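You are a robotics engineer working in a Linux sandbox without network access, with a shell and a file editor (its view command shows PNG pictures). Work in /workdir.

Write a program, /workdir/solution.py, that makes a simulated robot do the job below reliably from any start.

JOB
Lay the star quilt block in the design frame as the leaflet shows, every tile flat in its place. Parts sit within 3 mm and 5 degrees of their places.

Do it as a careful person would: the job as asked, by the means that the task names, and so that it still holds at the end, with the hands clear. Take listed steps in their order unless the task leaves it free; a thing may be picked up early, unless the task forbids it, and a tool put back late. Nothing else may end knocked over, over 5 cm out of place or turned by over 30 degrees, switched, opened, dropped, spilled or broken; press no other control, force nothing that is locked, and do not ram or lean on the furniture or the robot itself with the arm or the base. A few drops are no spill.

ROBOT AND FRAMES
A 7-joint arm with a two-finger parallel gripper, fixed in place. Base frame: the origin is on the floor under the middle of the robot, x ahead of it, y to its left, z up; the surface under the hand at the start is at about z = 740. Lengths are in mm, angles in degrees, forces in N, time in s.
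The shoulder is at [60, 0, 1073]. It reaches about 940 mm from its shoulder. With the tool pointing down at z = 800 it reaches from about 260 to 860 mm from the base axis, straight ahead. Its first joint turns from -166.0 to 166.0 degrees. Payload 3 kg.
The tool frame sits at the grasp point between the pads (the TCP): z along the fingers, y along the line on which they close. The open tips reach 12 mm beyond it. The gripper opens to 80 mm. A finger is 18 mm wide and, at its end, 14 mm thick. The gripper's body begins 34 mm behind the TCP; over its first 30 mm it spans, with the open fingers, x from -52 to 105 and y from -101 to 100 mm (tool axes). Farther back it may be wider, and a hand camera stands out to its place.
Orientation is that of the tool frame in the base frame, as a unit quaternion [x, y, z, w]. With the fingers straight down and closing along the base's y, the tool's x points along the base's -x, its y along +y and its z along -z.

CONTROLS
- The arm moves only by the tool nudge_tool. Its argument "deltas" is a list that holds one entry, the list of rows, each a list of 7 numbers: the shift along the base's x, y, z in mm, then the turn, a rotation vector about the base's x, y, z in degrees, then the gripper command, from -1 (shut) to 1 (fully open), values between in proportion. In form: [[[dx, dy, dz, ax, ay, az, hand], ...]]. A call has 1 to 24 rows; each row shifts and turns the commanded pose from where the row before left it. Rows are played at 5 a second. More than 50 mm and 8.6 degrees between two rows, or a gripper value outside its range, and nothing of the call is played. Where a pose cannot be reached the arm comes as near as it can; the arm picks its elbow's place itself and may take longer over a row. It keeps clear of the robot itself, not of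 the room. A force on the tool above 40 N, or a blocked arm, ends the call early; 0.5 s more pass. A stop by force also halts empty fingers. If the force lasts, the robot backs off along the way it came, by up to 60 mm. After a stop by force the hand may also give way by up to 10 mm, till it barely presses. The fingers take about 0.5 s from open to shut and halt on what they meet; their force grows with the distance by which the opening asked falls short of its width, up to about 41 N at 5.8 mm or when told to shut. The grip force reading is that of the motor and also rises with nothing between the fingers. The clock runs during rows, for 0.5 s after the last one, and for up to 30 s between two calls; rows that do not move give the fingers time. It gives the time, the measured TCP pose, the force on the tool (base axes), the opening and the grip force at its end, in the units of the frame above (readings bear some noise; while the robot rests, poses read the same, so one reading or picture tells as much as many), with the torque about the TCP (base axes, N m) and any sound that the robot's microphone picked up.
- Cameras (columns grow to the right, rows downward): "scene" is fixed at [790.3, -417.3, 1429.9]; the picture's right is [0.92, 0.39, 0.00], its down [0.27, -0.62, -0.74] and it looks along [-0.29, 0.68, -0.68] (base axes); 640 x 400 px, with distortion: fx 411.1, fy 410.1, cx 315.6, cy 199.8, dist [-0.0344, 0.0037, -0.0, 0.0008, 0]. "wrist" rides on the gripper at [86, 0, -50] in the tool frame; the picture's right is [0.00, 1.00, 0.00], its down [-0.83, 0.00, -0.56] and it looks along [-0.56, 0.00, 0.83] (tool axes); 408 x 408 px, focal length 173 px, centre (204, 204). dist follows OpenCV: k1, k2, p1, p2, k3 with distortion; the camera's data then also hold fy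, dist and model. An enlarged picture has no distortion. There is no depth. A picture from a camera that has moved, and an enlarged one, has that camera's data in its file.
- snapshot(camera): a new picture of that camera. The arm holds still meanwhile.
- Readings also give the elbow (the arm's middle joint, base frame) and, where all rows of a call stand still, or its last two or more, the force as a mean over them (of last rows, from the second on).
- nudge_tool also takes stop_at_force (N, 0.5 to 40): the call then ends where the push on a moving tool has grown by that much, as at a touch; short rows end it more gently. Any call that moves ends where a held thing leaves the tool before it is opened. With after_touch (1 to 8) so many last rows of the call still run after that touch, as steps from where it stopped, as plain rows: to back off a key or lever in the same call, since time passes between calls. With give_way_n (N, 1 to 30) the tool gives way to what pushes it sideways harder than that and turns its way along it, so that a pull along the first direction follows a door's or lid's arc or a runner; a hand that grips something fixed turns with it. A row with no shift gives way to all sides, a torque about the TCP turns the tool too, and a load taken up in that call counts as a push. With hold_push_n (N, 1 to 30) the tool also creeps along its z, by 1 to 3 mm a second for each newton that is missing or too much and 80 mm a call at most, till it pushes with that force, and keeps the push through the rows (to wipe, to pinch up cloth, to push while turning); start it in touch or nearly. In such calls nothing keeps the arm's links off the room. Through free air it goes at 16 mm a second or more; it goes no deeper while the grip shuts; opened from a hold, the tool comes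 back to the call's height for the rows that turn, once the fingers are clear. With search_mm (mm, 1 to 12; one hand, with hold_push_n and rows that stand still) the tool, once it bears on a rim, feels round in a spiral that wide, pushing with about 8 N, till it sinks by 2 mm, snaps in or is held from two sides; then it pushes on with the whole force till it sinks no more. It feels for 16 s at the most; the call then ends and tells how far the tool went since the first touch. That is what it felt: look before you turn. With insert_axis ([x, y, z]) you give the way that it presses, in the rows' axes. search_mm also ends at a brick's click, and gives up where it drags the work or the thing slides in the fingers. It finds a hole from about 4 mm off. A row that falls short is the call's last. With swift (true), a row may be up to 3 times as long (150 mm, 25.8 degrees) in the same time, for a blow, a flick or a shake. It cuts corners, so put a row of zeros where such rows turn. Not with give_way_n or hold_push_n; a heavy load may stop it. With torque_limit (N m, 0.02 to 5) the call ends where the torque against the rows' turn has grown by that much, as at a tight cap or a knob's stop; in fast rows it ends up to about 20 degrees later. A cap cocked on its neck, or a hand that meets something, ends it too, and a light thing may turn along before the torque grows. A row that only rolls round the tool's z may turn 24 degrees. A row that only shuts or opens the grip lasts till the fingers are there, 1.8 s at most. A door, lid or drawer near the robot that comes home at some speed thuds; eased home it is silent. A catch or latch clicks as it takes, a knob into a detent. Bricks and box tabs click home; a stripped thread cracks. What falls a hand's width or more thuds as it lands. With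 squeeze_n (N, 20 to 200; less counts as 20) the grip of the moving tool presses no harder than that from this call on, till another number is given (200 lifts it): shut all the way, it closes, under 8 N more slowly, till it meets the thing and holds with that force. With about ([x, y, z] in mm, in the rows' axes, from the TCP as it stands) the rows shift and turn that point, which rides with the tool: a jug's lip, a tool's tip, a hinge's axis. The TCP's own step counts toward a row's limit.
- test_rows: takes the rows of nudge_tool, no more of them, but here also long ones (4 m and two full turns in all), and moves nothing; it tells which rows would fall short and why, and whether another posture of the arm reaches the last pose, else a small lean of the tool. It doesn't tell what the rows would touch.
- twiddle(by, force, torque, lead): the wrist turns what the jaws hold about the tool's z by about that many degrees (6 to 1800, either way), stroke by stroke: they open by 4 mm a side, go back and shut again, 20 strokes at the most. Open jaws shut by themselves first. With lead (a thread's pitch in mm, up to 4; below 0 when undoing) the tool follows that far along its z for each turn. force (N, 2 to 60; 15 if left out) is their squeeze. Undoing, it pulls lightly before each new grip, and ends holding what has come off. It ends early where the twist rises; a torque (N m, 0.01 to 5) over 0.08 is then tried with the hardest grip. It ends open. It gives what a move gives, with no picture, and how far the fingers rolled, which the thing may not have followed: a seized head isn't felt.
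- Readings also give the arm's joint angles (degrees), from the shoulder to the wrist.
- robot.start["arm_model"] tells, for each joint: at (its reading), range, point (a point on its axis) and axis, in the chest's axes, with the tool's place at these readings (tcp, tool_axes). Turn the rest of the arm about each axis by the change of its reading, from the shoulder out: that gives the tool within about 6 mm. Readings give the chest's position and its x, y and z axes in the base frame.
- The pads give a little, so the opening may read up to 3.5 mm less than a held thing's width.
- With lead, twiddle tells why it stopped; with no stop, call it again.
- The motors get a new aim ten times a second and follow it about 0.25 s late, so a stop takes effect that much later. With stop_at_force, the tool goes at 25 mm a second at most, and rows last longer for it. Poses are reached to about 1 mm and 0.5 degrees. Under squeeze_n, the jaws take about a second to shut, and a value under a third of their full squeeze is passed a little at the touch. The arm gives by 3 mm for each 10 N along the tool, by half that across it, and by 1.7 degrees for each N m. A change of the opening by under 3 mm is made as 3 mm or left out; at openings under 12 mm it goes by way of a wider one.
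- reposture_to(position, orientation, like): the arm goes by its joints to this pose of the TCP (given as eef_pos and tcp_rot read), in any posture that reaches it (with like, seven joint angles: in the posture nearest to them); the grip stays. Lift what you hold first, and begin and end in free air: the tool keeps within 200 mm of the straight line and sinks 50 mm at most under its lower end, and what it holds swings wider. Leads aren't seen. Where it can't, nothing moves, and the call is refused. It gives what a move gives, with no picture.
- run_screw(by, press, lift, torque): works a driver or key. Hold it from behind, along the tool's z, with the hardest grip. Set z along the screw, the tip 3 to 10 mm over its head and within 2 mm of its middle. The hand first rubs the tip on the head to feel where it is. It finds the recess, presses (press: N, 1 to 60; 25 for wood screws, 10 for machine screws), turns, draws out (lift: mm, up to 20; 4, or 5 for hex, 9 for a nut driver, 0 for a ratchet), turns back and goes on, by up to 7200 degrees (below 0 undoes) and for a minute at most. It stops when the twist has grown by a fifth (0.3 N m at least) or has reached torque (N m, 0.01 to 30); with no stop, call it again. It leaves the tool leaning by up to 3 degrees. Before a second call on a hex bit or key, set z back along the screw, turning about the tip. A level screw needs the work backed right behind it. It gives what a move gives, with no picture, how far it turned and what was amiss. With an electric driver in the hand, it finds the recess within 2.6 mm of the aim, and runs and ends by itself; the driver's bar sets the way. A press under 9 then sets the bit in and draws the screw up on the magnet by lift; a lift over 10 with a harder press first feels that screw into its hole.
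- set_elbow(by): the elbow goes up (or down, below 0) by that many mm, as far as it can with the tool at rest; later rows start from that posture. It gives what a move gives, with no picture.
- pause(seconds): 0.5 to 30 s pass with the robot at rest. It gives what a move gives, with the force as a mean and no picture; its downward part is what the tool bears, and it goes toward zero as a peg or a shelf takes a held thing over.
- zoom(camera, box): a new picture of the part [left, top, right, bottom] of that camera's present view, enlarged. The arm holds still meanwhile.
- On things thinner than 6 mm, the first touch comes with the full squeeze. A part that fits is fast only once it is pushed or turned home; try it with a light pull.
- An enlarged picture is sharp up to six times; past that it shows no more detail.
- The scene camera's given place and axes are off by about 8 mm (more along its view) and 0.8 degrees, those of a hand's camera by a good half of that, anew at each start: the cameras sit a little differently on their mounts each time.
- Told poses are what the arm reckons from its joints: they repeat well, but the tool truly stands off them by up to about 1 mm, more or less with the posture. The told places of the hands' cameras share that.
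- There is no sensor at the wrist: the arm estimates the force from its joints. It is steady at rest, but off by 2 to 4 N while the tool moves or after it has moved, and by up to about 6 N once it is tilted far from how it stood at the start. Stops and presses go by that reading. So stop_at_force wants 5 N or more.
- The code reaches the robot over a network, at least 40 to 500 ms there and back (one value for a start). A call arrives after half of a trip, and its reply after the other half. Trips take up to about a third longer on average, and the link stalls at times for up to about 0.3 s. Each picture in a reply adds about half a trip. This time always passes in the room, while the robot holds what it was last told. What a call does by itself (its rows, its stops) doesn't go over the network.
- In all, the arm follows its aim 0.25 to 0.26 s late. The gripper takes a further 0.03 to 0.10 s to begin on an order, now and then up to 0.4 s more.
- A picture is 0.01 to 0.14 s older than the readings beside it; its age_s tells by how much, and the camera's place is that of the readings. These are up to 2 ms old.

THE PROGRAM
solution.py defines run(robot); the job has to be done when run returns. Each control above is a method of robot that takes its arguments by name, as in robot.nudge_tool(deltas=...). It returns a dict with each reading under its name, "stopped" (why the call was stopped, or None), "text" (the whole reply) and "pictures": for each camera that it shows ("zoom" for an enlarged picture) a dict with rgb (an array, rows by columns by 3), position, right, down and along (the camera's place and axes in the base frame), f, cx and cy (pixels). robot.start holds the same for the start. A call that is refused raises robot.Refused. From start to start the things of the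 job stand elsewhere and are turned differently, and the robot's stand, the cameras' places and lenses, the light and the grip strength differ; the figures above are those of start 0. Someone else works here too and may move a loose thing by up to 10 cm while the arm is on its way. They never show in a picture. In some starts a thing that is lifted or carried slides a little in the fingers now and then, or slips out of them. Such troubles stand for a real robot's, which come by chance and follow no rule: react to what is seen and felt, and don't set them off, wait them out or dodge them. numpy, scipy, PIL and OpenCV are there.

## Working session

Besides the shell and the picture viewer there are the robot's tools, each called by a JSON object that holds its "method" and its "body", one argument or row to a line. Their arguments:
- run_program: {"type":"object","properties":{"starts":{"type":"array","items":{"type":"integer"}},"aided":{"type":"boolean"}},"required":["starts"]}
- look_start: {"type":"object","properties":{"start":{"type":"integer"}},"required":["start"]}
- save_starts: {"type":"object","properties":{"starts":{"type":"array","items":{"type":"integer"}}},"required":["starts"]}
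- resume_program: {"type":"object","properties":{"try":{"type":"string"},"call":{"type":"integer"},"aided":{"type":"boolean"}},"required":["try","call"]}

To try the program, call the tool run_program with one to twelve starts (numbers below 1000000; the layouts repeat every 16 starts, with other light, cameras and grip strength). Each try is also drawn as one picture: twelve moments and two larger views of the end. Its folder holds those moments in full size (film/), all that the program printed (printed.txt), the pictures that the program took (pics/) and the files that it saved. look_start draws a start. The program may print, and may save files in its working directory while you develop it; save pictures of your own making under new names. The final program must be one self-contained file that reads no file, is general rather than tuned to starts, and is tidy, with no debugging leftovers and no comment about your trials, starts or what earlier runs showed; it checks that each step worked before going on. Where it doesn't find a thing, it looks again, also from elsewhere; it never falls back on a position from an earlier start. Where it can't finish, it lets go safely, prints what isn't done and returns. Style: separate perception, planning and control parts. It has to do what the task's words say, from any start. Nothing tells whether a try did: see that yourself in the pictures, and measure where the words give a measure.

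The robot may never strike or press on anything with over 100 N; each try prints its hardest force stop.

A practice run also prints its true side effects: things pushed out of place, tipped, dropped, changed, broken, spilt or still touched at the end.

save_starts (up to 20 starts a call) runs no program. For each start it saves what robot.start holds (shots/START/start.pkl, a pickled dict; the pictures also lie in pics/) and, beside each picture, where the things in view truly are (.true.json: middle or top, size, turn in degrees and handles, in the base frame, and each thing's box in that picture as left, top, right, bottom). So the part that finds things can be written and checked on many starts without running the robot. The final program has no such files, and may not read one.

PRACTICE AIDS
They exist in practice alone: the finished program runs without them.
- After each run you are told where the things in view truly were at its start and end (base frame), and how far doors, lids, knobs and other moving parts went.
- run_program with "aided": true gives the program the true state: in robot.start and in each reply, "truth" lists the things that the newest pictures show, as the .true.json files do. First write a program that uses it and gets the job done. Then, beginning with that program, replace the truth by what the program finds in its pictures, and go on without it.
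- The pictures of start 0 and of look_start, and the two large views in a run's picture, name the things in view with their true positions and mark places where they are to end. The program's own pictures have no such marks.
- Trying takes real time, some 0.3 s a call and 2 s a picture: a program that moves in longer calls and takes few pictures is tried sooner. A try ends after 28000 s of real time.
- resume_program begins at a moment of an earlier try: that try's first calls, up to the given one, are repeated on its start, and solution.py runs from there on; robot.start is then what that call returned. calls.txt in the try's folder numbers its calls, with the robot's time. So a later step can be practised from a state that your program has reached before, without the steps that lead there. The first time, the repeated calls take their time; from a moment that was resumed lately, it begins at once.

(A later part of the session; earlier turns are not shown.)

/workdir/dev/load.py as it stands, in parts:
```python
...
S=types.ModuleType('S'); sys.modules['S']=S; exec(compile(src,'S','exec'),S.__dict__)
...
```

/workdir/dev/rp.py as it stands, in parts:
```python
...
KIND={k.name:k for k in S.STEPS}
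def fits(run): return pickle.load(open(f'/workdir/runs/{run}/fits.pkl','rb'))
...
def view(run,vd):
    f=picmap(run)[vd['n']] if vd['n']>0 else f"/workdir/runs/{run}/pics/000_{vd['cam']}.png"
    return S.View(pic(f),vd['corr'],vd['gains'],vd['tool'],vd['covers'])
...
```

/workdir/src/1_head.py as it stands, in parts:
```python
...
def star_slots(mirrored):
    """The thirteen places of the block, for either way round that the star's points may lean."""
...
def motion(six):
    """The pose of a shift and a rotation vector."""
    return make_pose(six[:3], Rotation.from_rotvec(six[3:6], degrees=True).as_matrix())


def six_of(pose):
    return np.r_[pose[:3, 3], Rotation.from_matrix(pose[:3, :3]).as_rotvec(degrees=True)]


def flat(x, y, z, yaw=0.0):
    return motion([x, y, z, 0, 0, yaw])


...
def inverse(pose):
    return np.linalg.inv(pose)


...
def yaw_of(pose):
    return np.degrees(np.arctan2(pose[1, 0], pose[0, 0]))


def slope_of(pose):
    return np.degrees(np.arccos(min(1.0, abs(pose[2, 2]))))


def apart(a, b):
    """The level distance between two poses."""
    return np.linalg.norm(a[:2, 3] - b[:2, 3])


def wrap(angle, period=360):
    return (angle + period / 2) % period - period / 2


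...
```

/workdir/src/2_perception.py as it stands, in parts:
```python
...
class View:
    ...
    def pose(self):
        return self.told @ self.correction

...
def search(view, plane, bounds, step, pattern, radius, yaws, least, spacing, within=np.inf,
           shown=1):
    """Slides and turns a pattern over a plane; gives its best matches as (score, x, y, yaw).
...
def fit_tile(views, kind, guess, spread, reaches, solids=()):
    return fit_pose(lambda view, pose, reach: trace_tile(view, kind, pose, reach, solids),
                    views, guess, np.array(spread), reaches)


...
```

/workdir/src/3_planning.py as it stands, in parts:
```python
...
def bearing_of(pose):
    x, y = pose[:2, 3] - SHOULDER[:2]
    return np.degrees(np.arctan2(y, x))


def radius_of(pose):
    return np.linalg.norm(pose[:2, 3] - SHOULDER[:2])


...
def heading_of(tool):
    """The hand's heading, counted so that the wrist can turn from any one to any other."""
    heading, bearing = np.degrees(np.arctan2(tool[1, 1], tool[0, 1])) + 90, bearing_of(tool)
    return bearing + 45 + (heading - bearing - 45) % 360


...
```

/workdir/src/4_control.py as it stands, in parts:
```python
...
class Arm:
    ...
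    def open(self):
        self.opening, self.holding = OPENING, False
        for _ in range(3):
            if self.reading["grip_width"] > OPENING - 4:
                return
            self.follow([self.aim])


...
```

View /tmp/a.png

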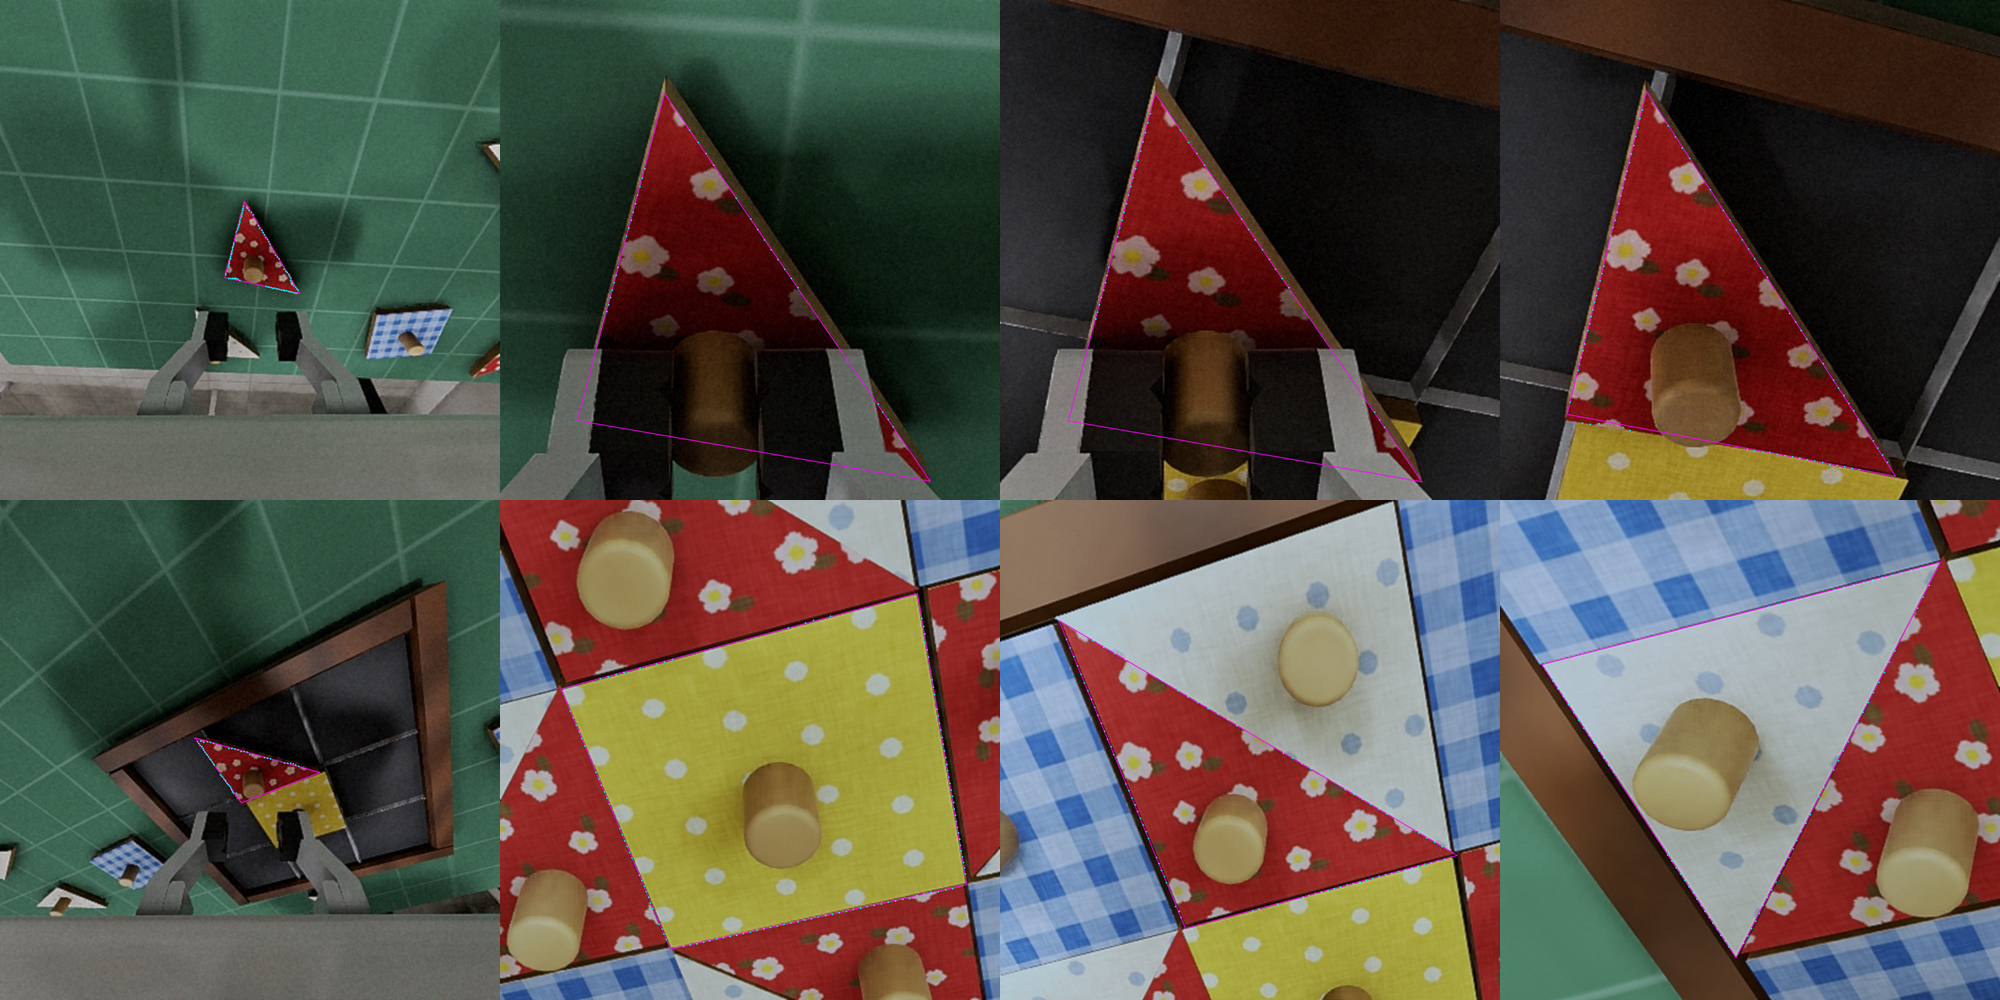

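```bash
cd /workdir; grep -n "" runs/007_start14/printed.txt | sed -n 30,75p | cut -c1-230; cat > dev/an3.py <<'E'
from rp import *
for run in ['007_start0','007_start6','007_start12','007_start14']:
    F=fits(run); print(run)
    for e in F:
        if e['what']=='tile' and e['spread']==S.GRIPPED:
            v=view(run,e['view']); k=KIND[e['kind']]
            G=S.flat(*e['pose'][:2,3],740,S.yaw_of(e['pose']))
            f=S.fit_tile([v],k,G,(3,3,3,.3,.3,2),(2,1),e['solids'])
            print('  ',k.name,f'r {S.radius_of(G):.0f} b {S.bearing_of(G):.0f} roll {S.heading_of(v.tool)-S.bearing_of(G):.0f} tilt {S.slope_of(v.tool):.0f} dz {f.pose[2,3]-740:.2f} n {f.count}', S.six_of(S.inverse(v.tool)@e['pose'])[:3], S.six_of(S.inverse(v.tool)@f.pose)[:3],S.six_of(S.inverse(v.tool)@e['guess'])[:3])
E
cd dev; python3 an3.py
```

```text
30:    frame@31 d [-0.07 -0.04  0.13 -0.01  0.01 -0.01] 120 0.98 at [592.92 528.19  42.46]
31:    refit@32 yellow sp1.5 d [ 0.75  0.44  0.55 -0.05 -0.04  0.03] 140 0.90 z 749.5 sl 0.1 0.2s | truth off [-0.8  1.   0.5] 0.5 tilt 0
32:   tiles@33 r(212,785) r(335,544) r(723,188) r(812,123) c(129,741) c(428,793) c(380,725) c(467,426) b(265,638) b(468,652) b(701,394) b(756,286) 1.6s
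33:   plan red at [212. 785. -54.] r 799 roll 330 tilt 4 strain 0.4 -> slot 10 [619. 569.] roll 370 strain 0.3 0.1s
34:  #34 50.4 rows 22 d [-381.9  256.7   -1.1] at [211.3, 785.3, 807.0] F [-1.6, 0.6, -1.5] w 24.4 q [  62   73   36   50  -41   64 -136] 
35:    refit@35 red sp4 d [ 0.71 -0.06 -0.28  0.2  -0.08 -1.42] 79 0.75 z 739.7 sl 0.2 0.1s | truth off [-0.7  0.1 -0.3] 0.6 tilt 0
36:    locate@35 [214.37 788.39 739.72   0.15  -0.17 -55.42] 1.0s
37:   plan red at [214.37 788.39 -55.42] r 803 roll 330 tilt 4 strain 0.9 -> slot 10 [619. 569.] roll 371 strain 0.3 0.1s
38:  #36 52.9 rows 1 d [  2.4   3.3 -24.4] at [213.6, 788.5, 783.9] F [-1.7, -0.5, -1.5] w 24.4 q [  64   77   36   44  -41   64 -137] 
39:  #37 54.7 rows 5 d [  0.1  -0.1 -20.3] at [213.4, 788.8, 762.9] F [-0.7, 2.3, -0.7] w 24.4 q [  65   80   35   41  -41   63 -138] 
40:  #38 55.9 rows 1 d [0. 0. 0.] at [213.4, 788.8, 762.8] F [-0.7, 2.3, -0.6] w 11.4 q [  65   80   35   41  -41   63 -138] 
41:    refit@40 red sp1.5 d [ 0.75  0.09  0.   -0.03 -0.02  0.18] 33 0.62 z 739.7 sl 0.2 0.1s | truth off [-1.4  0.4 -0.3] 0.8 tilt 0
42:  #41 58.0 rows 2 d [ 0.   0.  44.3] at [213.8, 788.6, 806.5] F [-0.8, 0.9, -1.5] w 11.4 q [  63   74   36   47  -41   65 -137] 
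43:  #42 61.0 rows 11 d [ 404.9 -218.9    0.3] at [618.5, 568.9, 806.6] F [-1.5, -1.2, -0.4] w 11.4 q [  27   71   35   53  -37   61 -178] 
44:    refit@44 red sp0.25 d [ 0.04 -0.05  0.03 -0.06 -0.05  0.07] 40 0.75 z 783.5 sl 0.1 0.1s | truth off [-1.7 -0.3 -0.5] 0.6 tilt 0
45:    frame@43 d [ 0.06 -0.31 -0.29  0.06 -0.01  0.09] 105 0.99 at [593.17 528.01  42.56]
46:  #45 63.8 rows 5 d [  0.2  -0.  -23.4] at [617.6, 569.9, 783.3] F [-1.3, 0.1, -0.1] w 11.4 q [  28   74   35   51  -38   60 -179] 
47:    refit@47 red sp0.25 d [-0.01  0.01 -0.01 -0.04 -0.03  0.01] 39 0.74 z 760.4 sl 0.1 0.1s | truth off [-1.  -0.4 -0.6] 0.6 tilt 0
48:    frame@46 d [-0.19  0.01 -0.33  0.06 -0.02 -0.03] 98 0.98 at [593.03 527.89  42.53]
49:  #48 66.4 rows 5 d [  0.1  -0.3 -11.8] at [618.3, 569.9, 774.1] F [-0.4, 1.5, 4.7] w 11.4 q [  29   75   34   50  -38   59 -179] 
50:   release; in frame [ 47.82  13.35  11.11   0.29   0.03 -89.97]
51:  #49 68.0 rows 1 d [0. 0. 0.] at [618.1, 569.9, 774.0] F [-1.7, 0.3, 0.6] w 25.5 q [  29   75   34   50  -38   59 -179] 
52:  #50 69.2 rows 2 d [ 0.   0.  36.6] at [618.2, 568.8, 807.7] F [-1.1, 0.3, -1.1] w 25.5 q [  27   71   35   54  -37   60 -178] 
53:    frame@51 d [-0.07 -0.1  -0.46  0.05  0.01  0.  ] 102 1.00 at [593.04 527.76  42.53]
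54:    refit@52 red sp1.5 d [-2.54 -0.61  0.15  0.57  0.62  0.41] 77 0.74 z 749.2 sl 0.8 0.2s | truth off [-1.2 -0.4  0.2] 0.9 tilt 3
55:A red tile needs another go: it does not lie flat in its place.
56:   tiles@53 r(618,571)! r(335,544) r(723,188) r(812,123) c(129,741) c(428,793) c(380,725) c(467,426) b(265,638) b(468,652) b(701,394) b(756,286) 1.5s
57:   plan red at [617.54 570.54 -47.06] r 797 roll 330 tilt 4 strain 0.4 -> slot 10 [619. 569.] roll 330 strain 0.4 0.1s
58:  #54 74.1 rows 6 d [-1.3  0.8 -2.3] at [617.8, 570.2, 806.2] F [-0.6, 1.2, -1.4] w 25.5 q [  31   70   29   53  -32   60 -138] 
59:    refit@55 red sp4 d [ 1.77 -2.76  0.   -0.02  0.1   1.55] 49 0.66 z 742.0 sl 0.1 0.1s | truth off [-6.1  2.5 -7. ] 1.5 tilt 3
60:    refit@55 red sp4 d [ 1.76 -4.65  0.   -0.03  0.14  1.8 ] 44 0.61 z 750.0 sl 0.1 0.1s | truth off [-1.5  1.2  1. ] 1.8 tilt 3
61:    refit@55 red sp4 d [ 1.39 -4.41  0.33 -0.15  4.43  1.11] 49 0.66 z 758.3 sl 4.4 0.1s | truth off [ 2.4 -0.3  9.3] 1.1 tilt 3
62:    refit@55 red sp4 d [ 1.22 -5.38  0.   -0.03  0.14 -4.41] 41 0.61 z 767.0 sl 0.1 0.1s | truth off [ 8.1 -1.2 18. ] 1.6 tilt 3
63:    locate@55 [612.67 573.37 742.     0.02   0.1  -46.45] 1.0s
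64:   plan red at [612.67 573.37 -46.45] r 796 roll 330 tilt 4 strain 0.4 -> slot 10 [619. 569.] roll 330 strain 0.4 0.1s
65:  #56 76.7 rows 1 d [ -5.    3.1 -21.9] at [612.1, 572.7, 783.7] F [-0.9, 0.7, -1.6] w 25.5 q [  32   72   28   52  -33   59 -138] 
66:  #57 78.4 rows 4 d [  0.    0.1 -19.8] at [612.8, 573.8, 772.0] F [-2.4, 0.3, 2.5] w 25.5 q [  33   74   28   50  -33   59 -138] stopped in row 4: the force on the tool changed by as much as was asked; the commanded pose now l
67:  #58 79.8 rows 2 d [-0.1 -0.1 -7.4] at [612.7, 573.4, 772.0] F [-2.2, 1.1, 1.0] w 25.5 q [  33   74   28   50  -33   59 -138] stopped in row 2: the force on the tool changed by as much as was asked; the commanded pose now lies
68:A red tile needs another go: the fingers met something on their way down.
69:  #59 81.0 rows 2 d [ 0.  0. 35.] at [611.9, 573.2, 806.3] F [-0.5, 1.2, -1.2] w 25.5 q [  32   69   28   53  -33   60 -138] 
70:   tiles@60 r(613,573)!! r(335,544) r(723,188) r(812,123) c(129,741) c(428,793) c(380,725) c(467,426) b(265,638) b(468,652) b(701,394) b(756,286) 1.5s
71:   plan red at [612.67 573.37 -46.45] r 796 roll 330 tilt 4 strain 0.4 -> slot 10 [619. 569.] roll 330 strain 0.4 0.1s
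72:  #61 84.0 rows 1 d [-0.  -0.1 -0.3] at [611.8, 573.4, 806.0] F [-0.6, 1.1, -1.2] w 25.5 q [  32   69   28   53  -33   60 -138] 
73:    refit@62 red sp4 d [ 1.08 -2.24  0.   -0.03  0.17  1.62] 50 0.64 z 742.0 sl 0.2 0.1s | truth off [-5.   2.2 -7. ] 1.6 tilt 3
74:    refit@62 red sp4 d [ 1.73 -2.78  0.   -0.02  0.14  1.51] 46 0.61 z 750.0 sl 0.1 0.1s | truth off [-1.   1.3  1. ] 1.5 tilt 3
75:    refit@62 red sp4 d [ 2.29 -3.26  0.   -0.02  0.14  1.26] 44 0.60 z 758.0 sl 0.1 0.1s | truth off [3.  0.6 9. ] 1.3 tilt 3
007_start0
   yellow r 536 b 10 roll 230 tilt 1 dz 0.26 n 91 [-1.01 -1.06 23.2 ] [-0.98 -1.06 23.18] [ 0.01 -0.05 22.57]
   red r 626 b -5 roll 310 tilt 1 dz -0.45 n 51 [-1.32 -1.02 22.12] [-1.69 -0.91 22.48] [-1.06  0.   22.08]
   red r 526 b 72 roll 200 tilt 1 dz -0.77 n 46 [-2.04 -1.02 21.79] [-2.76 -0.85 22.44] [-0.88 -0.1  21.7 ]
   red r 510 b -7 roll 230 tilt 0 dz -0.34 n 59 [-0.9  -1.01 21.95] [-0.99 -1.02 21.97] [-0.91 -0.   21.86]
   red r 357 b 33 roll 120 tilt 0 dz -0.08 n 57 [ 1.39 -1.07 21.89] [ 1.36 -1.06 21.89] [ 1.18  0.   22.07]
   cream r 775 b 16 roll 240 tilt 0 dz 0.56 n 57 [-1.56 -1.02 22.36] [-1.39 -1.02 22.3 ] [-0.76 -0.01 22.06]
   cream r 664 b 60 roll 110 tilt 1 dz 1.02 n 65 [-0.88 -0.91 22.01] [-0.8  -0.93 21.95] [-0.13  0.01 21.94]
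   cream r 622 b 68 roll 190 tilt 1 dz 0.79 n 69 [-1.   -0.99 22.4 ] [-0.88 -1.01 22.42] [-0.97 -0.   22.08]
   cream r 395 b 67 roll 100 tilt 1 dz 0.58 n 67 [-0.27 -0.94 22.02] [-0.33 -0.94 22.08] [ 0.27 -0.01 21.77]
   blue r 680 b 25 roll 200 tilt 0 dz 0.52 n 107 [-1.07 -1.13 21.31] [-1.06 -1.13 21.31] [-0.72 -0.   21.12]
   blue r 573 b 86 roll 180 tilt 0 dz 0.29 n 105 [-1.17 -1.03 22.58] [-1.17 -1.03 22.59] [-0.64 -0.   22.08]
   blue r 534 b 57 roll 240 tilt 0 dz 0.24 n 106 [-1.19 -1.06 22.45] [-1.2  -1.06 22.47] [-0.42  0.   21.85]
   blue r 401 b 15 roll 280 tilt 0 dz 0.08 n 106 [-1.41 -0.98 22.25] [-1.41 -0.98 22.26] [-1.04  0.   21.77]
007_start6
   yellow r 830 b 21 roll 370 tilt 23 dz 0.89 n 100 [-6.69  1.2  24.92] [-6.74  1.21 24.96] [-6.27  0.   23.77]
   red r 781 b 71 roll 350 tilt 0 dz 0.00 n 53 [ 0.23  1.2  22.32] [ 0.06  1.19 22.45] [ 0.67 -0.   22.4 ]
   red r 764 b 6 roll 260 tilt 1 dz -0.25 n 60 [ 1.7   1.14 21.7 ] [ 1.65  1.13 21.69] [ 1.44  0.   21.87]
   red r 721 b 16 roll 320 tilt 0 dz -0.18 n 56 [ 1.96  1.15 21.9 ] [ 1.84  1.14 22.  ] [ 1.99 -0.04 21.82]
   red r 499 b 53 roll 350 tilt 0 dz -0.04 n 62 [ 0.95  1.18 23.12] [ 0.9   1.19 23.16] [ 1.05 -0.   23.24]
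   cream r 769 b 52 roll 120 tilt 0 dz 1.02 n 64 [ 0.08  1.26 22.05] [ 0.24  1.27 21.99] [ 0.   -0.01 22.21]
   cream r 724 b 62 roll 270 tilt 1 dz 0.82 n 67 [ 2.16  1.28 21.67] [ 2.24  1.29 21.61] [ 2.33 -0.   21.64]
   cream r 595 b 12 roll 330 tilt 1 dz 0.69 n 74 [ 1.91  1.13 22.62] [ 1.96  1.15 22.64] [ 1.9  -0.   22.28]
   cream r 621 b 37 roll 330 tilt 1 dz 1.71 n 4 [ 2.67  0.77 21.61] [ 4.31  3.83 31.87] [ 1.96  0.   22.17]
   cream r 550 b 66 roll 370 tilt 1 dz 1.16 n 73 [ 1.25  1.12 21.58] [ 1.42  1.12 21.54] [ 0.85 -0.   21.53]
   cream r 620 b 66 roll 370 tilt 1 dz 0.85 n 69 [-0.74  1.16 22.11] [-0.53  1.19 22.04] [-0.38 -0.   21.83]
   blue r 888 b 14 roll 360 tilt 41 dz 0.24 n 106 [-10.45   1.19  23.93] [-10.46   1.19  23.95] [-10.09  -0.01  23.62]
   blue r 884 b 3 roll 350 tilt 38 dz 0.38 n 108 [-9.17  1.23 24.56] [-9.17  1.23 24.56] [-9.15  0.   24.24]
   blue r 622 b 55 roll 260 tilt 0 dz 0.40 n 108 [ 2.08  1.17 21.91] [ 2.08  1.17 21.91] [ 2.3  -0.   21.82]
   blue r 502 b 26 roll 220 tilt 0 dz 0.24 n 105 [ 1.4   1.22 22.61] [ 1.39  1.22 22.62] [ 1.82  0.01 22.45]
007_start12
   yellow r 474 b 16 roll 210 tilt 1 dz 0.69 n 81 [-0.66 -1.41 21.33] [-0.35 -1.48 21.51] [-0.54 -0.   21.23]
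   red r 504 b 73 roll 140 tilt 0 dz -0.05 n 49 [-0.06 -1.35 21.59] [-0.03 -1.33 21.55] [-0.25  0.   21.66]
   red r 486 b 45 roll 80 tilt 0 dz -0.99 n 31 [ 0.41 -1.42 21.79] [-1.21 -1.22 22.53] [ 0.47 -0.01 21.78]
   red r 809 b -4 roll 320 tilt 8 dz -0.17 n 47 [-2.6  -1.35 23.13] [-2.85 -1.35 23.28] [-2.19 -0.   23.17]
   red r 654 b 11 roll 180 tilt 0 dz 0.00 n 37 [-0.37 -1.33 21.42] [-0.39 -1.29 21.39] [-0.61 -0.02 21.83]
   cream r 780 b 16 roll 240 tilt 0 dz 0.80 n 71 [-1.18 -1.31 22.18] [-1.04 -1.37 22.12] [-0.96  0.   22.  ]
   cream r 758 b 57 roll 270 tilt 1 dz 1.05 n 72 [ 0.   -1.46 21.93] [ 0.11 -1.47 21.92] [-0.23  0.   21.84]
   cream r 706 b 49 roll 190 tilt 0 dz 0.43 n 65 [-1.12 -1.31 21.73] [-0.96 -1.33 21.65] [-0.98  0.   21.26]
   cream r 625 b 53 roll 200 tilt 0 dz 1.17 n 69 [-0.25 -1.28 22.45] [ 0.11 -1.28 22.29] [ 0.09 -0.   22.45]
   blue r 839 b 6 roll 350 tilt 15 dz 0.30 n 101 [-4.31 -1.34 22.86] [-4.3  -1.34 22.88] [-4.06  0.02 22.34]
   blue r 698 b 6 roll 370 tilt 1 dz 0.76 n 109 [ 1.87 -1.42 22.33] [ 1.9  -1.42 22.34] [ 1.43  0.1  22.27]
   blue r 642 b 76 roll 320 tilt 0 dz 0.75 n 106 [ 0.99 -1.37 21.16] [ 1.02 -1.38 21.15] [ 1.56  0.   21.19]
   blue r 486 b 58 roll 270 tilt 0 dz 0.65 n 108 [ 0.17 -1.42 21.62] [ 0.17 -1.42 21.63] [ 0.36  0.08 21.67]
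007_start14
   yellow r 602 b 33 roll 210 tilt 1 dz 0.80 n 94 [ 0.4   0.73 23.26] [ 0.44  0.74 23.27] [ 1.05 -0.   22.34]
   red r 804 b 79 roll 330 tilt 4 dz -0.04 n 33 [-1.07  0.74 22.99] [-0.98  0.73 22.75] [-0.97 -0.   23.  ]
   red r 799 b 46 roll 330 tilt 4 dz 0.69 n 3 [-1.08  0.79 23.12] [-2.14 -1.08 31.62] [ 0.18 -0.01 22.44]
   red r 759 b 9 roll 270 tilt 0 dz -0.26 n 59 [ 0.93  0.67 22.34] [ 0.85  0.67 22.37] [ 0.98  0.   22.23]
   red r 685 b 16 roll 330 tilt 0 dz -0.40 n 58 [ 1.22  0.79 22.45] [ 0.79  0.78 22.88] [ 2.07  0.   22.11]
   red r 703 b 44 roll 310 tilt 0 dz 0.00 n 0 [ 0.44  0.84 22.37] [ 0.44  0.86 32.4 ] [ 1.    0.01 22.4 ]
   red r 703 b 44 roll 310 tilt 4 dz 0.00 n 0 [-2.95  1.16 24.84] [-3.6   1.47 35.63] [ 1.59  0.01 22.33]
   red r 613 b 63 roll 250 tilt 0 dz -0.15 n 56 [ 0.93  0.83 22.24] [ 0.8   0.85 22.36] [ 1.82  0.   22.2 ]
   cream r 877 b 65 roll 350 tilt 32 dz 0.04 n 75 [-10.18   0.92  23.67] [-10.25   0.95  23.76] [-9.53  0.   23.35]
   cream r 797 b 66 roll 320 tilt 3 dz 0.71 n 66 [-0.75  0.74 23.25] [-0.73  0.69 23.29] [-0.27  0.01 23.22]
   cream r 747 b 84 roll 270 tilt 0 dz 0.86 n 73 [ 1.    0.74 22.75] [ 1.13  0.74 22.74] [ 1.5  -0.1  22.58]
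   cream r 584 b 46 roll 310 tilt 12 dz 0.18 n 59 [-2.56  0.77 23.61] [-2.63  0.74 23.78] [-1.91 -0.01 23.44]
```

```bash
cd /workdir; cat > dev/an4.py <<'E'
from rp import *
import re,sys
sl=S.star_slots(False)
for run in sys.argv[1:]:
    f=f'/workdir/runs/{run}/log.txt'
    L=open(f if os.path.exists(f) else f'/workdir/runs/{run}/printed.txt').read().split('\n'); print(run)
    for i,l in enumerate(L):
        if 'release;' in l:
            p=np.array(re.findall(r'-?\d+\.\d*',l),float); P=S.motion(p)
            s=min(sl,key=lambda s:S.apart(s.pose,P)); E=S.inverse(s.pose)@P
            F=re.search(r'F (\[.*?\])',L[i-1]); nx=[x for x in L[i:i+7] if 'refit' in x]
            print('  ',s.kind.name.ljust(6),E[:3,3],f'yaw {S.wrap(S.yaw_of(E),90):.1f} sl {S.slope_of(E):.1f}',F and F[1],'stop' if 'stopped' in L[i-1] else '', nx and re.search(r'd \[.*?\] \d+ \S+',nx[0])[0], nx and nx[0][-7:])
E
cd dev; python3 an4.py 007_start0 007_start6 007_start12 007_start14
```

```text
007_start0
   yellow [0.2  0.1  1.02] yaw -0.2 sl 0.2 [-1.1, 1.7, -0.9]  d [-0.62  0.11  0.56 -0.05 -0.07 -0.03] 140 0.88  tilt 0
   red    [0.68 0.39 0.57] yaw -0.1 sl 0.2 [-1.2, 1.6, 2.0]  d [-0.24  0.38 -0.02 -0.13  0.22 -0.2 ] 61 0.55  tilt 0
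   red    [-0.06  0.11  0.08] yaw -0.1 sl 0.3 [-3.2, 0.7, 0.9]  d [-0.18  0.09 -0.25  0.19  0.04  0.1 ] 85 0.78  tilt 0
   red    [ 0.73 -0.28  0.1 ] yaw -0.0 sl 0.3 [-2.0, 0.0, -1.0]  d [ 0.61  0.23 -0.02  0.02 -0.04 -0.01] 53 0.51  tilt 0
   red    [-0.42  0.32  0.63] yaw -0.3 sl 0.3 [-3.3, 0.5, 3.2]  d [ 0.97  0.18 -0.11 -0.06 -0.02  0.17] 84 0.82  tilt 0
   cream  [ 0.16 -0.79  0.42] yaw -0.2 sl 0.1 [-1.0, 1.3, 1.1]  d [ 0.27 -0.02  0.55 -0.13 -0.02 -0.1 ] 104 1.00  tilt 0
   cream  [-0.16  0.51  0.57] yaw 0.4 sl 0.1 [-1.7, -0.4, 1.3]  d [-0.16  0.3   0.83  0.02 -0.08  0.24] 104 0.95  tilt 0
   cream  [-0.49 -0.    0.36] yaw -0.1 sl 0.1 [-0.8, 1.6, -1.4]  d [ 1.05 -0.    0.55 -0.02  0.04  0.04] 90 0.97  tilt 0
   cream  [0.34 0.56 0.89] yaw 0.1 sl 0.0 [-1.1, -1.3, 3.7]  d [-0.83  0.57  0.69 -0.02  0.    0.01] 103 0.94  tilt 0
   blue   [-0.73 -0.63  0.56] yaw -0.0 sl 0.2 [-1.3, -0.9, 1.2]  d [-0.33 -0.14  0.18  0.01 -0.12  0.17] 152 0.95  tilt 0
   blue   [ 0.68 -0.37  1.06] yaw -0.2 sl 0.3 [1.1, 1.7, 1.3]  d [-0.41 -0.44  0.4   0.07  0.09  0.19] 149 0.97  tilt 0
   blue   [-0.77  0.54  1.53] yaw 0.1 sl 0.1 [-2.8, 2.0, 4.1]  d [-0.45 -0.39  0.26  0.12  0.19  0.02] 158 1.00  tilt 0
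   blue   [0.43 0.74 0.41] yaw 0.1 sl 0.0 [1.8, 1.4, 3.7]  d [ 0.25 -0.52  0.55  0.11 -0.01  0.01] 153 1.00  tilt 0
007_start6
   yellow [ 0.61 -1.2   0.87] yaw 0.1 sl 0.1 [1.0, -1.4, 3.5]  d [0.33 0.36 0.   0.57 0.09 0.11] 94 0.75  tilt 0
   red    [-0.53 -0.28 -0.32] yaw 0.2 sl 0.5 [0.5, 0.3, 1.6]  d [ 1.74 -0.03 -0.03  0.15 -0.02  0.36] 87 0.79  tilt 0
   red    [0.43 0.13 0.21] yaw -0.1 sl 0.2 [0.7, 0.6, 1.5]  d [-0.05 -0.66  1.02 -0.23 -0.02  0.01] 83 0.81  tilt 0
   red    [ 0.4   0.26 -0.31] yaw 0.1 sl 0.2 [0.6, 1.0, 3.4]  d [ 0.88  0.36  0.6  -0.8   0.21 -0.67] 68 0.62  tilt 0
   red    [-0.03  0.18 -0.46] yaw -0.1 sl 0.2 [1.3, 1.6, 4.3]  d [-0.36 -0.73  0.36  0.01  0.05 -0.  ] 68 0.62  tilt 0
   cream  [-0.17  0.47  1.73] yaw 0.1 sl 0.1 [-0.3, -0.5, 6.9]  d [-0.39 -0.39  0.63 -0.08  0.12 -0.15] 93 0.98  tilt 0
   cream  [-0.09  0.82  0.47] yaw -0.2 sl 0.2 [-1.1, -1.6, 4.4]  d [ 0.96  0.98  0.81 -0.01 -0.15 -0.16] 103 0.94  tilt 0
   cream  [-0.37  0.87  2.53] yaw -0.0 sl 0.3 [-1.5, -0.6, 7.9]  d [-2.65  1.16  2.61 -1.    1.43  0.97] 102 1.00  tilt 3
   cream  [1.39 0.42 1.71] yaw -0.2 sl 0.0 [3.3, -0.7, 6.6]  d [-0.29  0.1   0.49 -0.07  0.18 -0.14] 94 0.96  tilt 0
   cream  [  61.51 -257.99   -8.7 ] yaw 41.4 sl 0.1 [1.0, 1.4, 3.6]  d [-0.11  0.96  1.07 -0.51  0.03  0.26] 106 1.00  tilt 0
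   cream  [-0.01 -0.07  1.42] yaw -0.1 sl 0.1 [-2.0, -0.9, 5.2]  d [-0.1  -0.55  0.43 -0.18  0.01  0.12] 100 1.00  tilt 0
   blue   [-1.39 -0.16  0.61] yaw 0.0 sl 0.3 [0.4, -0.1, 5.1]  d [0.28 0.71 0.46 0.13 0.14 0.02] 107 0.96  tilt 0
   blue   [-0.89  1.33  0.29] yaw -0.1 sl 0.3 [-0.3, 0.7, 6.0]  d [ 0.4   0.67  0.39  0.12  0.1  -0.07] 104 1.00  tilt 0
   blue   [-0.31  0.41  1.15] yaw 0.1 sl 0.1 [0.4, -1.4, 2.6] stop d [-0.57  0.64  0.34  0.11 -0.05  0.1 ] 160 1.00  tilt 0
   blue   [0.29 0.49 0.29] yaw 0.1 sl 0.2 [0.4, -1.1, 2.2]  d [ 0.88  0.2   0.42 -0.07 -0.14  0.  ] 160 1.00  tilt 0
007_start12
   yellow [ 0.66 -0.74  0.79] yaw -0.1 sl 0.3 [1.6, 0.7, 3.9]  d [ 0.1  -0.07  0.79  0.1   0.01  0.06] 118 0.78  tilt 0
   red    [0.24 0.01 0.08] yaw 0.2 sl 0.1 [2.8, 1.9, 2.3]  d [-0.2  -0.23 -0.    0.37  0.1   0.16] 71 0.65  tilt 0
   red    [-0.54 -0.09  0.76] yaw 0.3 sl 0.3 [3.2, 3.9, 3.4]  d [ 0.67  0.03  0.18 -0.06 -0.14 -0.33] 62 0.60  tilt 0
   red    [ 0.84 -0.41  0.93] yaw -0.2 sl 0.3 [4.6, 2.0, 3.6]  d [-0.03  0.48 -0.04  0.42  0.33 -0.24] 85 0.78  tilt 0
   red    [-0.44  0.07  0.42] yaw 0.2 sl 0.3 [3.2, 2.5, 3.0]  d [ 1.63 -0.36  0.24 -0.45  0.02 -0.22] 78 0.76  tilt 0
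   cream  [-0.49  0.42  0.33] yaw 0.3 sl 0.3 [2.2, -1.1, 2.7]  d [ 0.57 -0.07  0.86 -0.06  0.18  0.5 ] 91 0.97  tilt 0
   cream  [0.11 1.37 2.66] yaw -0.1 sl 0.1 [4.5, 2.9, 7.6]  d [-0.04  0.22  1.05 -0.21  0.05  0.05] 86 0.91  tilt 0
   cream  [ 0.7  -0.82  1.06] yaw -0.0 sl 0.2 [1.7, 1.2, 3.1]  d [-0.06 -0.57  0.73 -0.    0.35 -0.08] 104 1.00  tilt 0
   cream  [0.8  0.78 3.28] yaw 0.4 sl 0.3 [-1.8, 4.5, 8.8]  d [ 0.07  0.25  0.86 -0.33  0.01  0.16] 89 0.90  tilt 0
   blue   [0.58 0.31 0.81] yaw -0.0 sl 0.4 [1.0, 2.4, 3.1]  d [-0.21 -0.47  0.65 -0.22  0.23 -0.17] 134 1.00  tilt 0
   blue   [ 0.08 -1.4   1.95] yaw 0.1 sl 0.2 [4.2, 2.9, 6.1]  d [ 0.07 -0.72  0.66 -0.13  0.23  0.12] 154 1.00  tilt 0
   blue   [-1.04  0.4   2.47] yaw -0.1 sl 0.2 [1.2, 1.6, 7.5]  d [ 0.35  0.02  0.55  0.06  0.24 -0.29] 150 0.94  tilt 0
   blue   [0.04 0.62 1.68] yaw -0.4 sl 0.1 [3.6, 1.5, 3.8]  d [-0.48  0.36  0.54  0.3   0.11 -0.25] 125 0.80  tilt 0
007_start14
   yellow [ 0.1  -0.06  0.88] yaw -0.2 sl 0.1 [-3.6, -1.5, 1.0]  d [ 0.75  0.44  0.55 -0.05 -0.04  0.03] 140 0.90  tilt 0
   red    [-0.92  0.25  2.11] yaw 0.0 sl 0.3 [-0.4, 1.5, 4.7]  d [-2.54 -0.61  0.15  0.57  0.62  0.41] 77 0.74  tilt 3
   red    [ 0.61 -0.15  0.25] yaw -0.2 sl 0.1 [0.4, -0.6, -0.6]  d [-0.56  0.23 -0.1  -0.01  0.09 -0.1 ] 85 0.80  tilt 0
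   red    [ 0.49 -0.31 -0.73] yaw 0.2 sl 0.2 [-1.4, 0.5, -0.6]  d [ 0.47 -0.65  0.83 -0.69 -0.34  0.27] 86 0.83  tilt 0
   red    [0.88 0.47 0.4 ] yaw -0.0 sl 0.3 [-1.2, 0.0, 1.4]  d [ 2.43 -0.78  0.62  0.   -0.44 -0.23] 70 0.64  tilt 1
   red    [ 0.26 -0.32  0.7 ] yaw -0.2 sl 0.1 [0.0, 0.7, 0.0]  d [ 2.96 -0.7   0.58  0.22 -0.66 -0.38] 68 0.62  tilt 1
   red    [-0.43  0.18  0.31] yaw -0.0 sl 0.2 [-1.1, 1.1, -0.3]  d [ 1.34 -0.37 -0.1  -0.13  0.23  0.01] 84 0.76  tilt 0
   red    [ 0.13  0.21 -0.2 ] yaw 0.2 sl 0.2 [-1.4, 0.2, -2.3]  d [0.93 0.56 0.04 0.12 0.07 0.2 ] 82 0.75  tilt 0
   cream  [1.03 0.27 0.7 ] yaw -0.2 sl 0.3 [2.6, 0.4, -0.5]  d [-0.69  0.14  0.1   0.04 -0.07 -0.18] 93 0.97  tilt 0
   cream  [ 0.67 -0.05  0.37] yaw -0.2 sl 0.2 [-1.5, 0.2, 0.9]  d [ 1.34  1.14  0.37  0.03 -0.02 -0.01] 105 0.95  tilt 0
   cream  [0.46 1.19 0.95] yaw -0.1 sl 0.2 [-2.9, -4.7, 2.2]  d [-0.34 -0.21  0.65  0.03  0.09 -0.43] 95 0.97  tilt 0
   cream  [ 0.38 -0.16  0.09] yaw -0.0 sl 0.4 [-1.3, 1.4, 2.1]  d [ 1.99 -0.28  0.22 -0.11 -0.2   0.05] 90 0.96  tilt 0
```

```bash
cd /workdir; cat > dev/an5.py <<'E'
from rp import *
import re,sys
for run in sys.argv[1:]:
    f=f'/workdir/runs/{run}/log.txt'
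    L=open(f if os.path.exists(f) else f'/workdir/runs/{run}/printed.txt').read().split('\n'); print(run); F=fits(run)
    for i,l in enumerate(L):
        if 'release;' in l:
            p=np.array(re.findall(r'-?\d+\.\d*',l),float); P=S.motion(p)
            n=int(re.search(r'#(\d+)',L[i-1])[1])
            e=[e for e in F if e['view']['n']>n][:2]
            if len(e)<2 or e[0]['what']!='frame' or e[1]['what']!='tile' or e[1]['kind'] not in('red','cream'): continue
            fr=e[0]['pose']; v=view(run,e[1]['view'])
            t=S.fit_tile([v],KIND[e[1]['kind']],e[1]['pose'],(3,3,1,1,1,2),(1.5,1),e[1]['solids']).pose
            d=t[:3,3]-(fr@P)[:3,3]; T=v.tool
            print('  ',e[1]['kind'],'shift in tool',(d@T[:3,:3]),'tool y in tile',round(S.wrap(S.heading_of(T)+90-S.yaw_of(t),180)), re.search(r'w (\S+)',L[i-1])[1],re.search(r'w (\S+)',L[i+1])[1])
E
cd dev; python3 an5.py 007_start0 007_start6 007_start12 007_start14
```

```text
007_start0
   red shift in tool [ 1.85  0.43 -0.7 ] tool y in tile -49 11.9 24.8
   red shift in tool [-0.    0.08  0.48] tool y in tile -44 11.9 24.8
   red shift in tool [ 0.26 -0.45  0.13] tool y in tile -46 11.9 24.8
   red shift in tool [0.65 1.19 0.76] tool y in tile -38 11.5 24.8
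   cream shift in tool [ 0.91  0.09 -0.02] tool y in tile -2 11.2 25.2
   cream shift in tool [ 0.3  -0.16 -0.43] tool y in tile -43 11.9 24.8
   cream shift in tool [ 1.24  1.04 -0.39] tool y in tile -48 11.9 24.8
   cream shift in tool [ 0.94  0.84 -0.03] tool y in tile -45 11.9 24.8
007_start6
   red shift in tool [-1.92 -1.37 -0.04] tool y in tile -48 11.8 24.8
   red shift in tool [-0.92  0.16 -0.53] tool y in tile -41 11.8 25.2
   red shift in tool [-0.   -0.23 -1.53] tool y in tile -50 11.5 24.4
   red shift in tool [ 1.35 -0.15 -1.46] tool y in tile -34 11.5 25.5
   cream shift in tool [-0.69  0.44  1.24] tool y in tile -44 11.8 24.8
   cream shift in tool [-0.8  -0.55 -0.38] tool y in tile -49 11.8 24.8
   cream shift in tool [-1.64 -1.77  0.15] tool y in tile -48 11.8 24.8
   cream shift in tool [-1.49 -0.84  1.35] tool y in tile -50 11.8 24.8
   cream shift in tool [-0.41  0.08  0.81] tool y in tile -20 11.5 25.5
007_start12
   red shift in tool [0.29 0.22 0.19] tool y in tile -40 11.6 24.6
   red shift in tool [0.86 0.94 0.73] tool y in tile -36 11.6 24.6
   red shift in tool [-0.53  1.26  1.07] tool y in tile -31 11.9 24.8
   red shift in tool [0.59 1.77 0.57] tool y in tile -40 11.6 24.6
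   cream shift in tool [ 0.91  0.88 -0.85] tool y in tile -64 11.9 24.8
   cream shift in tool [-0.8   0.69  1.55] tool y in tile -45 11.9 24.8
   cream shift in tool [-0.67 -0.32  0.39] tool y in tile -86 11.9 24.8
   cream shift in tool [-0.57 -0.39  2.14] tool y in tile -26 11.9 24.8
007_start14
   red shift in tool [-0.12 -1.96  0.66] tool y in tile 14 11.4 25.5
   red shift in tool [-0.27 -1.23  0.48] tool y in tile -28 11.7 24.7
   red shift in tool [-0.25  0.21 -1.49] tool y in tile -44 12.0 25.0
   red shift in tool [ 0.13 -1.85 -0.88] tool y in tile -49 11.7 24.7
   red shift in tool [-1.73 -1.98  0.05] tool y in tile -47 11.7 24.7
   red shift in tool [-0.81 -1.62 -0.04] tool y in tile -47 11.7 24.7
   red shift in tool [-0.82 -0.3  -0.16] tool y in tile -46 11.4 24.4
   cream shift in tool [-0.62 -1.58 -0.01] tool y in tile -15 11.4 25.5
   cream shift in tool [-1.29  0.12 -0.17] tool y in tile -34 11.4 25.5
   cream shift in tool [-1.44  0.53  0.39] tool y in tile -48 11.7 24.7
   cream shift in tool [-0.46 -1.53 -0.48] tool y in tile -26 11.7 24.7
```

```bash
cd /workdir; cat runs/007_start0/pics/027_wrist.json; echo; cat runs/007_start0/pics/028_zoom.json; echo; grep calib runs/007_start*/printed.txt
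```

```text
{"position": [480.6, 255.9, 857.0], "right": [-0.9999, 0.0166, 0.0001], "down": [0.0138, 0.8238, 0.5667], "along": [0.0093, 0.5666, -0.8239], "f": 173.3, "cx": 204.0, "cy": 204.0, "age_s": 0.035}
{"position": [480.8, 255.7, 857.4], "right": [-0.9999, 0.0167, -0.0003], "down": [0.0136, 0.8238, 0.5667], "along": [0.0097, 0.5666, -0.8239], "f": 415.9, "cx": 187.2, "cy": 93.6, "age_s": 0.025}
runs/007_start0/printed.txt:    calib [-4.15 -4.05 -1.21 -0.31  0.63 -0.77] [483.83 342.93  55.59] 603 0.77
runs/007_start0/printed.txt:    calib [12.04  1.14 -8.71  0.11  0.16  0.1 ] [483.81 342.93  55.37] 160 1.0
runs/007_start12/printed.txt:    calib [-10.07  -5.1   11.28   0.03   0.29   0.15] [603.98 273.2   42.24] 546 0.91
runs/007_start12/printed.txt:    calib [ 4.26 -0.45  5.99 -0.41  0.3  -0.37] [603.97 273.21  42.12] 133 1.0
runs/007_start14/printed.txt:    calib [ -2.45   1.   -10.8    0.54   0.43  -0.54] [592.77 528.2   42.48] 592 0.9
runs/007_start14/printed.txt:    calib [  7.4    1.88 -20.75   1.1   -0.23   0.41] [592.79 528.21  42.34] 160 1.0
runs/007_start6/printed.txt:    calib [ 3.76 -2.6  -0.53 -0.4   0.2  -0.43] [611.5  418.7   55.07] 593 0.97
runs/007_start6/printed.txt:    calib [-1.69  0.55 -1.47  0.69 -0.53  0.16] [611.5  418.7   55.07] 160 1.0
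```

```bash
cd /workdir; cat > solution.py <<'E'
import numpy as np
def run(robot):
    def show(o): print(o['clock'],o['eef_pos'],o['wrist_force'],o['grip_width'],o['finger_force'])
    def pic(): show(robot.zoom(camera='wrist',box=[130,110,290,270]))
    show(robot.start); pic()
    show(robot.pause(seconds=1)); pic()
    show(robot.nudge_tool(deltas=[[[0,0,0,0,0,0,25/40-1]]])); pic()
    show(robot.pause(seconds=1)); pic()
E
sed -n 44,50p runs/007_start14/calls.txt; grep -n "release" -B1 runs/007_start14/printed.txt | grep '#' | cut -c1-90
```

```text
44 61.7 s zoom
45 63.8 s nudge_tool
46 64.0 s snapshot
47 64.4 s zoom
48 66.4 s nudge_tool
49 68.0 s nudge_tool
50 69.2 s nudge_tool
26-  #28 39.6 rows 5 d [ -0.1  -0.2 -11.8] at [593.8, 528.0, 773.4] F [-3.6, -1.5, 1.0] w 
49-  #48 66.4 rows 5 d [  0.1  -0.3 -11.8] at [618.3, 569.9, 774.1] F [-0.4, 1.5, 4.7] w 1
216-  #138 187.5 rows 5 d [  0.2   0.2 -11.6] at [619.6, 569.8, 772.7] F [0.4, -0.6, -0.6]
239-  #158 212.2 rows 5 d [  0.1  -0.3 -11.7] at [634.0, 501.9, 770.7] F [-1.4, 0.5, -0.6]
262-  #178 235.1 rows 5 d [  0.1   0.  -11.6] at [563.4, 489.0, 772.1] F [-1.2, 0.0, 1.4] 
289-  #198 255.4 rows 5 d [  0.1   0.  -11.6] at [564.7, 489.3, 772.2] F [0.0, 0.7, 0.0] w
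320-  #221 279.5 rows 5 d [  0.4  -0.  -11.7] at [565.4, 488.0, 774.5] F [-1.1, 1.1, -0.3]
359-  #257 315.2 rows 5 d [  0.2  -0.3 -11.8] at [552.5, 557.8, 777.7] F [-1.4, 0.2, -2.3]
382-  #277 341.6 rows 5 d [ -0.4  -0.4 -11.8] at [527.4, 487.8, 775.3] F [2.6, 0.4, -0.5] 
405-  #297 367.2 rows 5 d [ -0.1   0.1 -11.8] at [632.9, 467.6, 772.7] F [-1.5, 0.2, 0.9] 
457-  #328 426.4 rows 5 d [ -0.3   0.1 -11.6] at [554.8, 591.3, 773.9] F [-2.9, -4.7, 2.2]
484-  #350 454.9 rows 5 d [  0.2  -0.2 -11.8] at [652.7, 568.0, 772.9] F [-1.3, 1.4, 2.1] 
```

{"method": "resume_program", "body": {
  "try": "007_start14",
  "call": 48,
  "aided": true
}}

```text
start 14: the program crashed; ended at 67 s after 1 calls; force stops 0; side effects: star block point2 is still touched; picture: runs/008_start14/film.png
truly, at the start (base frame, mm): design frame middle [593.0, 527.0, 748.0], turned -48.0 degrees; yellow square tile middle [566.0, 328.0, 751.0], turned -136.0 degrees; red triangle tile middle [326.0, 558.0, 751.0], turned 86.0 degrees; red triangle tile middle [704.0, 188.0, 751.0], turned 125.0 degrees; red triangle tile middle [232.0, 785.0, 751.0], turned -56.0 degrees; red triangle tile middle [813.0, 103.0, 751.0], turned -128.0 degrees; cream triangle tile middle [452.0, 425.0, 751.0], turned 111.0 degrees; cream triangle tile middle [448.0, 801.0, 751.0], turned -20.0 degrees; cream triangle tile middle [368.0, 722.0, 751.0], turned 149.0 degrees; cream triangle tile middle [150.0, 743.0, 751.0], turned -46.0 degrees; blue square tile middle [471.0, 652.0, 751.0], turned 137.0 degrees; blue square tile middle [753.0, 283.0, 751.0], turned -168.0 degrees; blue square tile middle [267.0, 641.0, 751.0], turned -34.0 degrees; blue square tile middle [700.0, 391.0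, 751.0], turned -119.0 degrees
truly, at the end (base frame, mm): design frame middle [593.0, 527.0, 748.0], turned -48.0 degrees; yellow square tile middle [594.0, 528.0, 761.0], turned -138.0 degrees; red triangle tile middle [326.0, 558.0, 751.0], turned 86.0 degrees; red triangle tile middle [704.0, 188.0, 751.0], turned 125.0 degrees; red triangle tile middle [636.0, 570.0, 763.0], turned -48.0 degrees; red triangle tile middle [813.0, 103.0, 751.0], turned -128.0 degrees; cream triangle tile middle [452.0, 425.0, 751.0], turned 111.0 degrees; cream triangle tile middle [448.0, 801.0, 751.0], turned -20.0 degrees; cream triangle tile middle [368.0, 722.0, 751.0], turned 149.0 degrees; cream triangle tile middle [150.0, 743.0, 751.0], turned -46.0 degrees; blue square tile middle [471.0, 652.0, 751.0], turned 137.0 degrees; blue square tile middle [753.0, 283.0, 751.0], turned -168.0 degrees; blue square tile middle [267.0, 641.0, 751.0], turned -34.0 degrees; blue square tile middle [700.0, 391.0, 751.0], turned -119.0 degrees; leaflet middle [824.0, 733.0, 873.0], turned -53.0 degrees
66.4 [618.4, 570.1, 774.3] [-0.4, 1.5, 4.7] 11.4 37.0
Traceback (most recent call last):
  File "solution.py", line 5, in run
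    show(robot.start); pic()
                       ~~~^^
  File "solution.py", line 4, in pic
    def pic(): show(robot.zoom(camera='wrist',box=[130,110,290,270]))
               ~~~~^^^^^^^^^^^^^^^^^^^^^^^^^^^^^^^^^^^^^^^^^^^^^^^^^^
  File "solution.py", line 3, in show
    def show(o): print(o['clock'],o['eef_pos'],o['wrist_force'],o['grip_width'],o['finger_force'])
                       ~^^^^^^^^^
KeyError: 'clock'
```

```bash
cd /workdir; cat > solution.py <<'E'
import numpy as np
def run(robot):
    def show(o): print(o['clock'],o['eef_pos'],o['wrist_force'],o['grip_width'],o['finger_force'],[(t['centre'],t['tilt']) for t in o.get('truth') or [] if 'red' in t['name'] and abs(t['centre'][0]-636)<20])
    def pic(): robot.zoom(camera='wrist',box=[130,110,290,270])
    show(robot.start); pic()
    show(robot.pause(seconds=1)); pic()
    show(robot.nudge_tool(deltas=[[[0,0,0,0,0,0,25/40-1]]])); pic()
    show(robot.pause(seconds=1)); pic()
E
```

```text
(no output)
```

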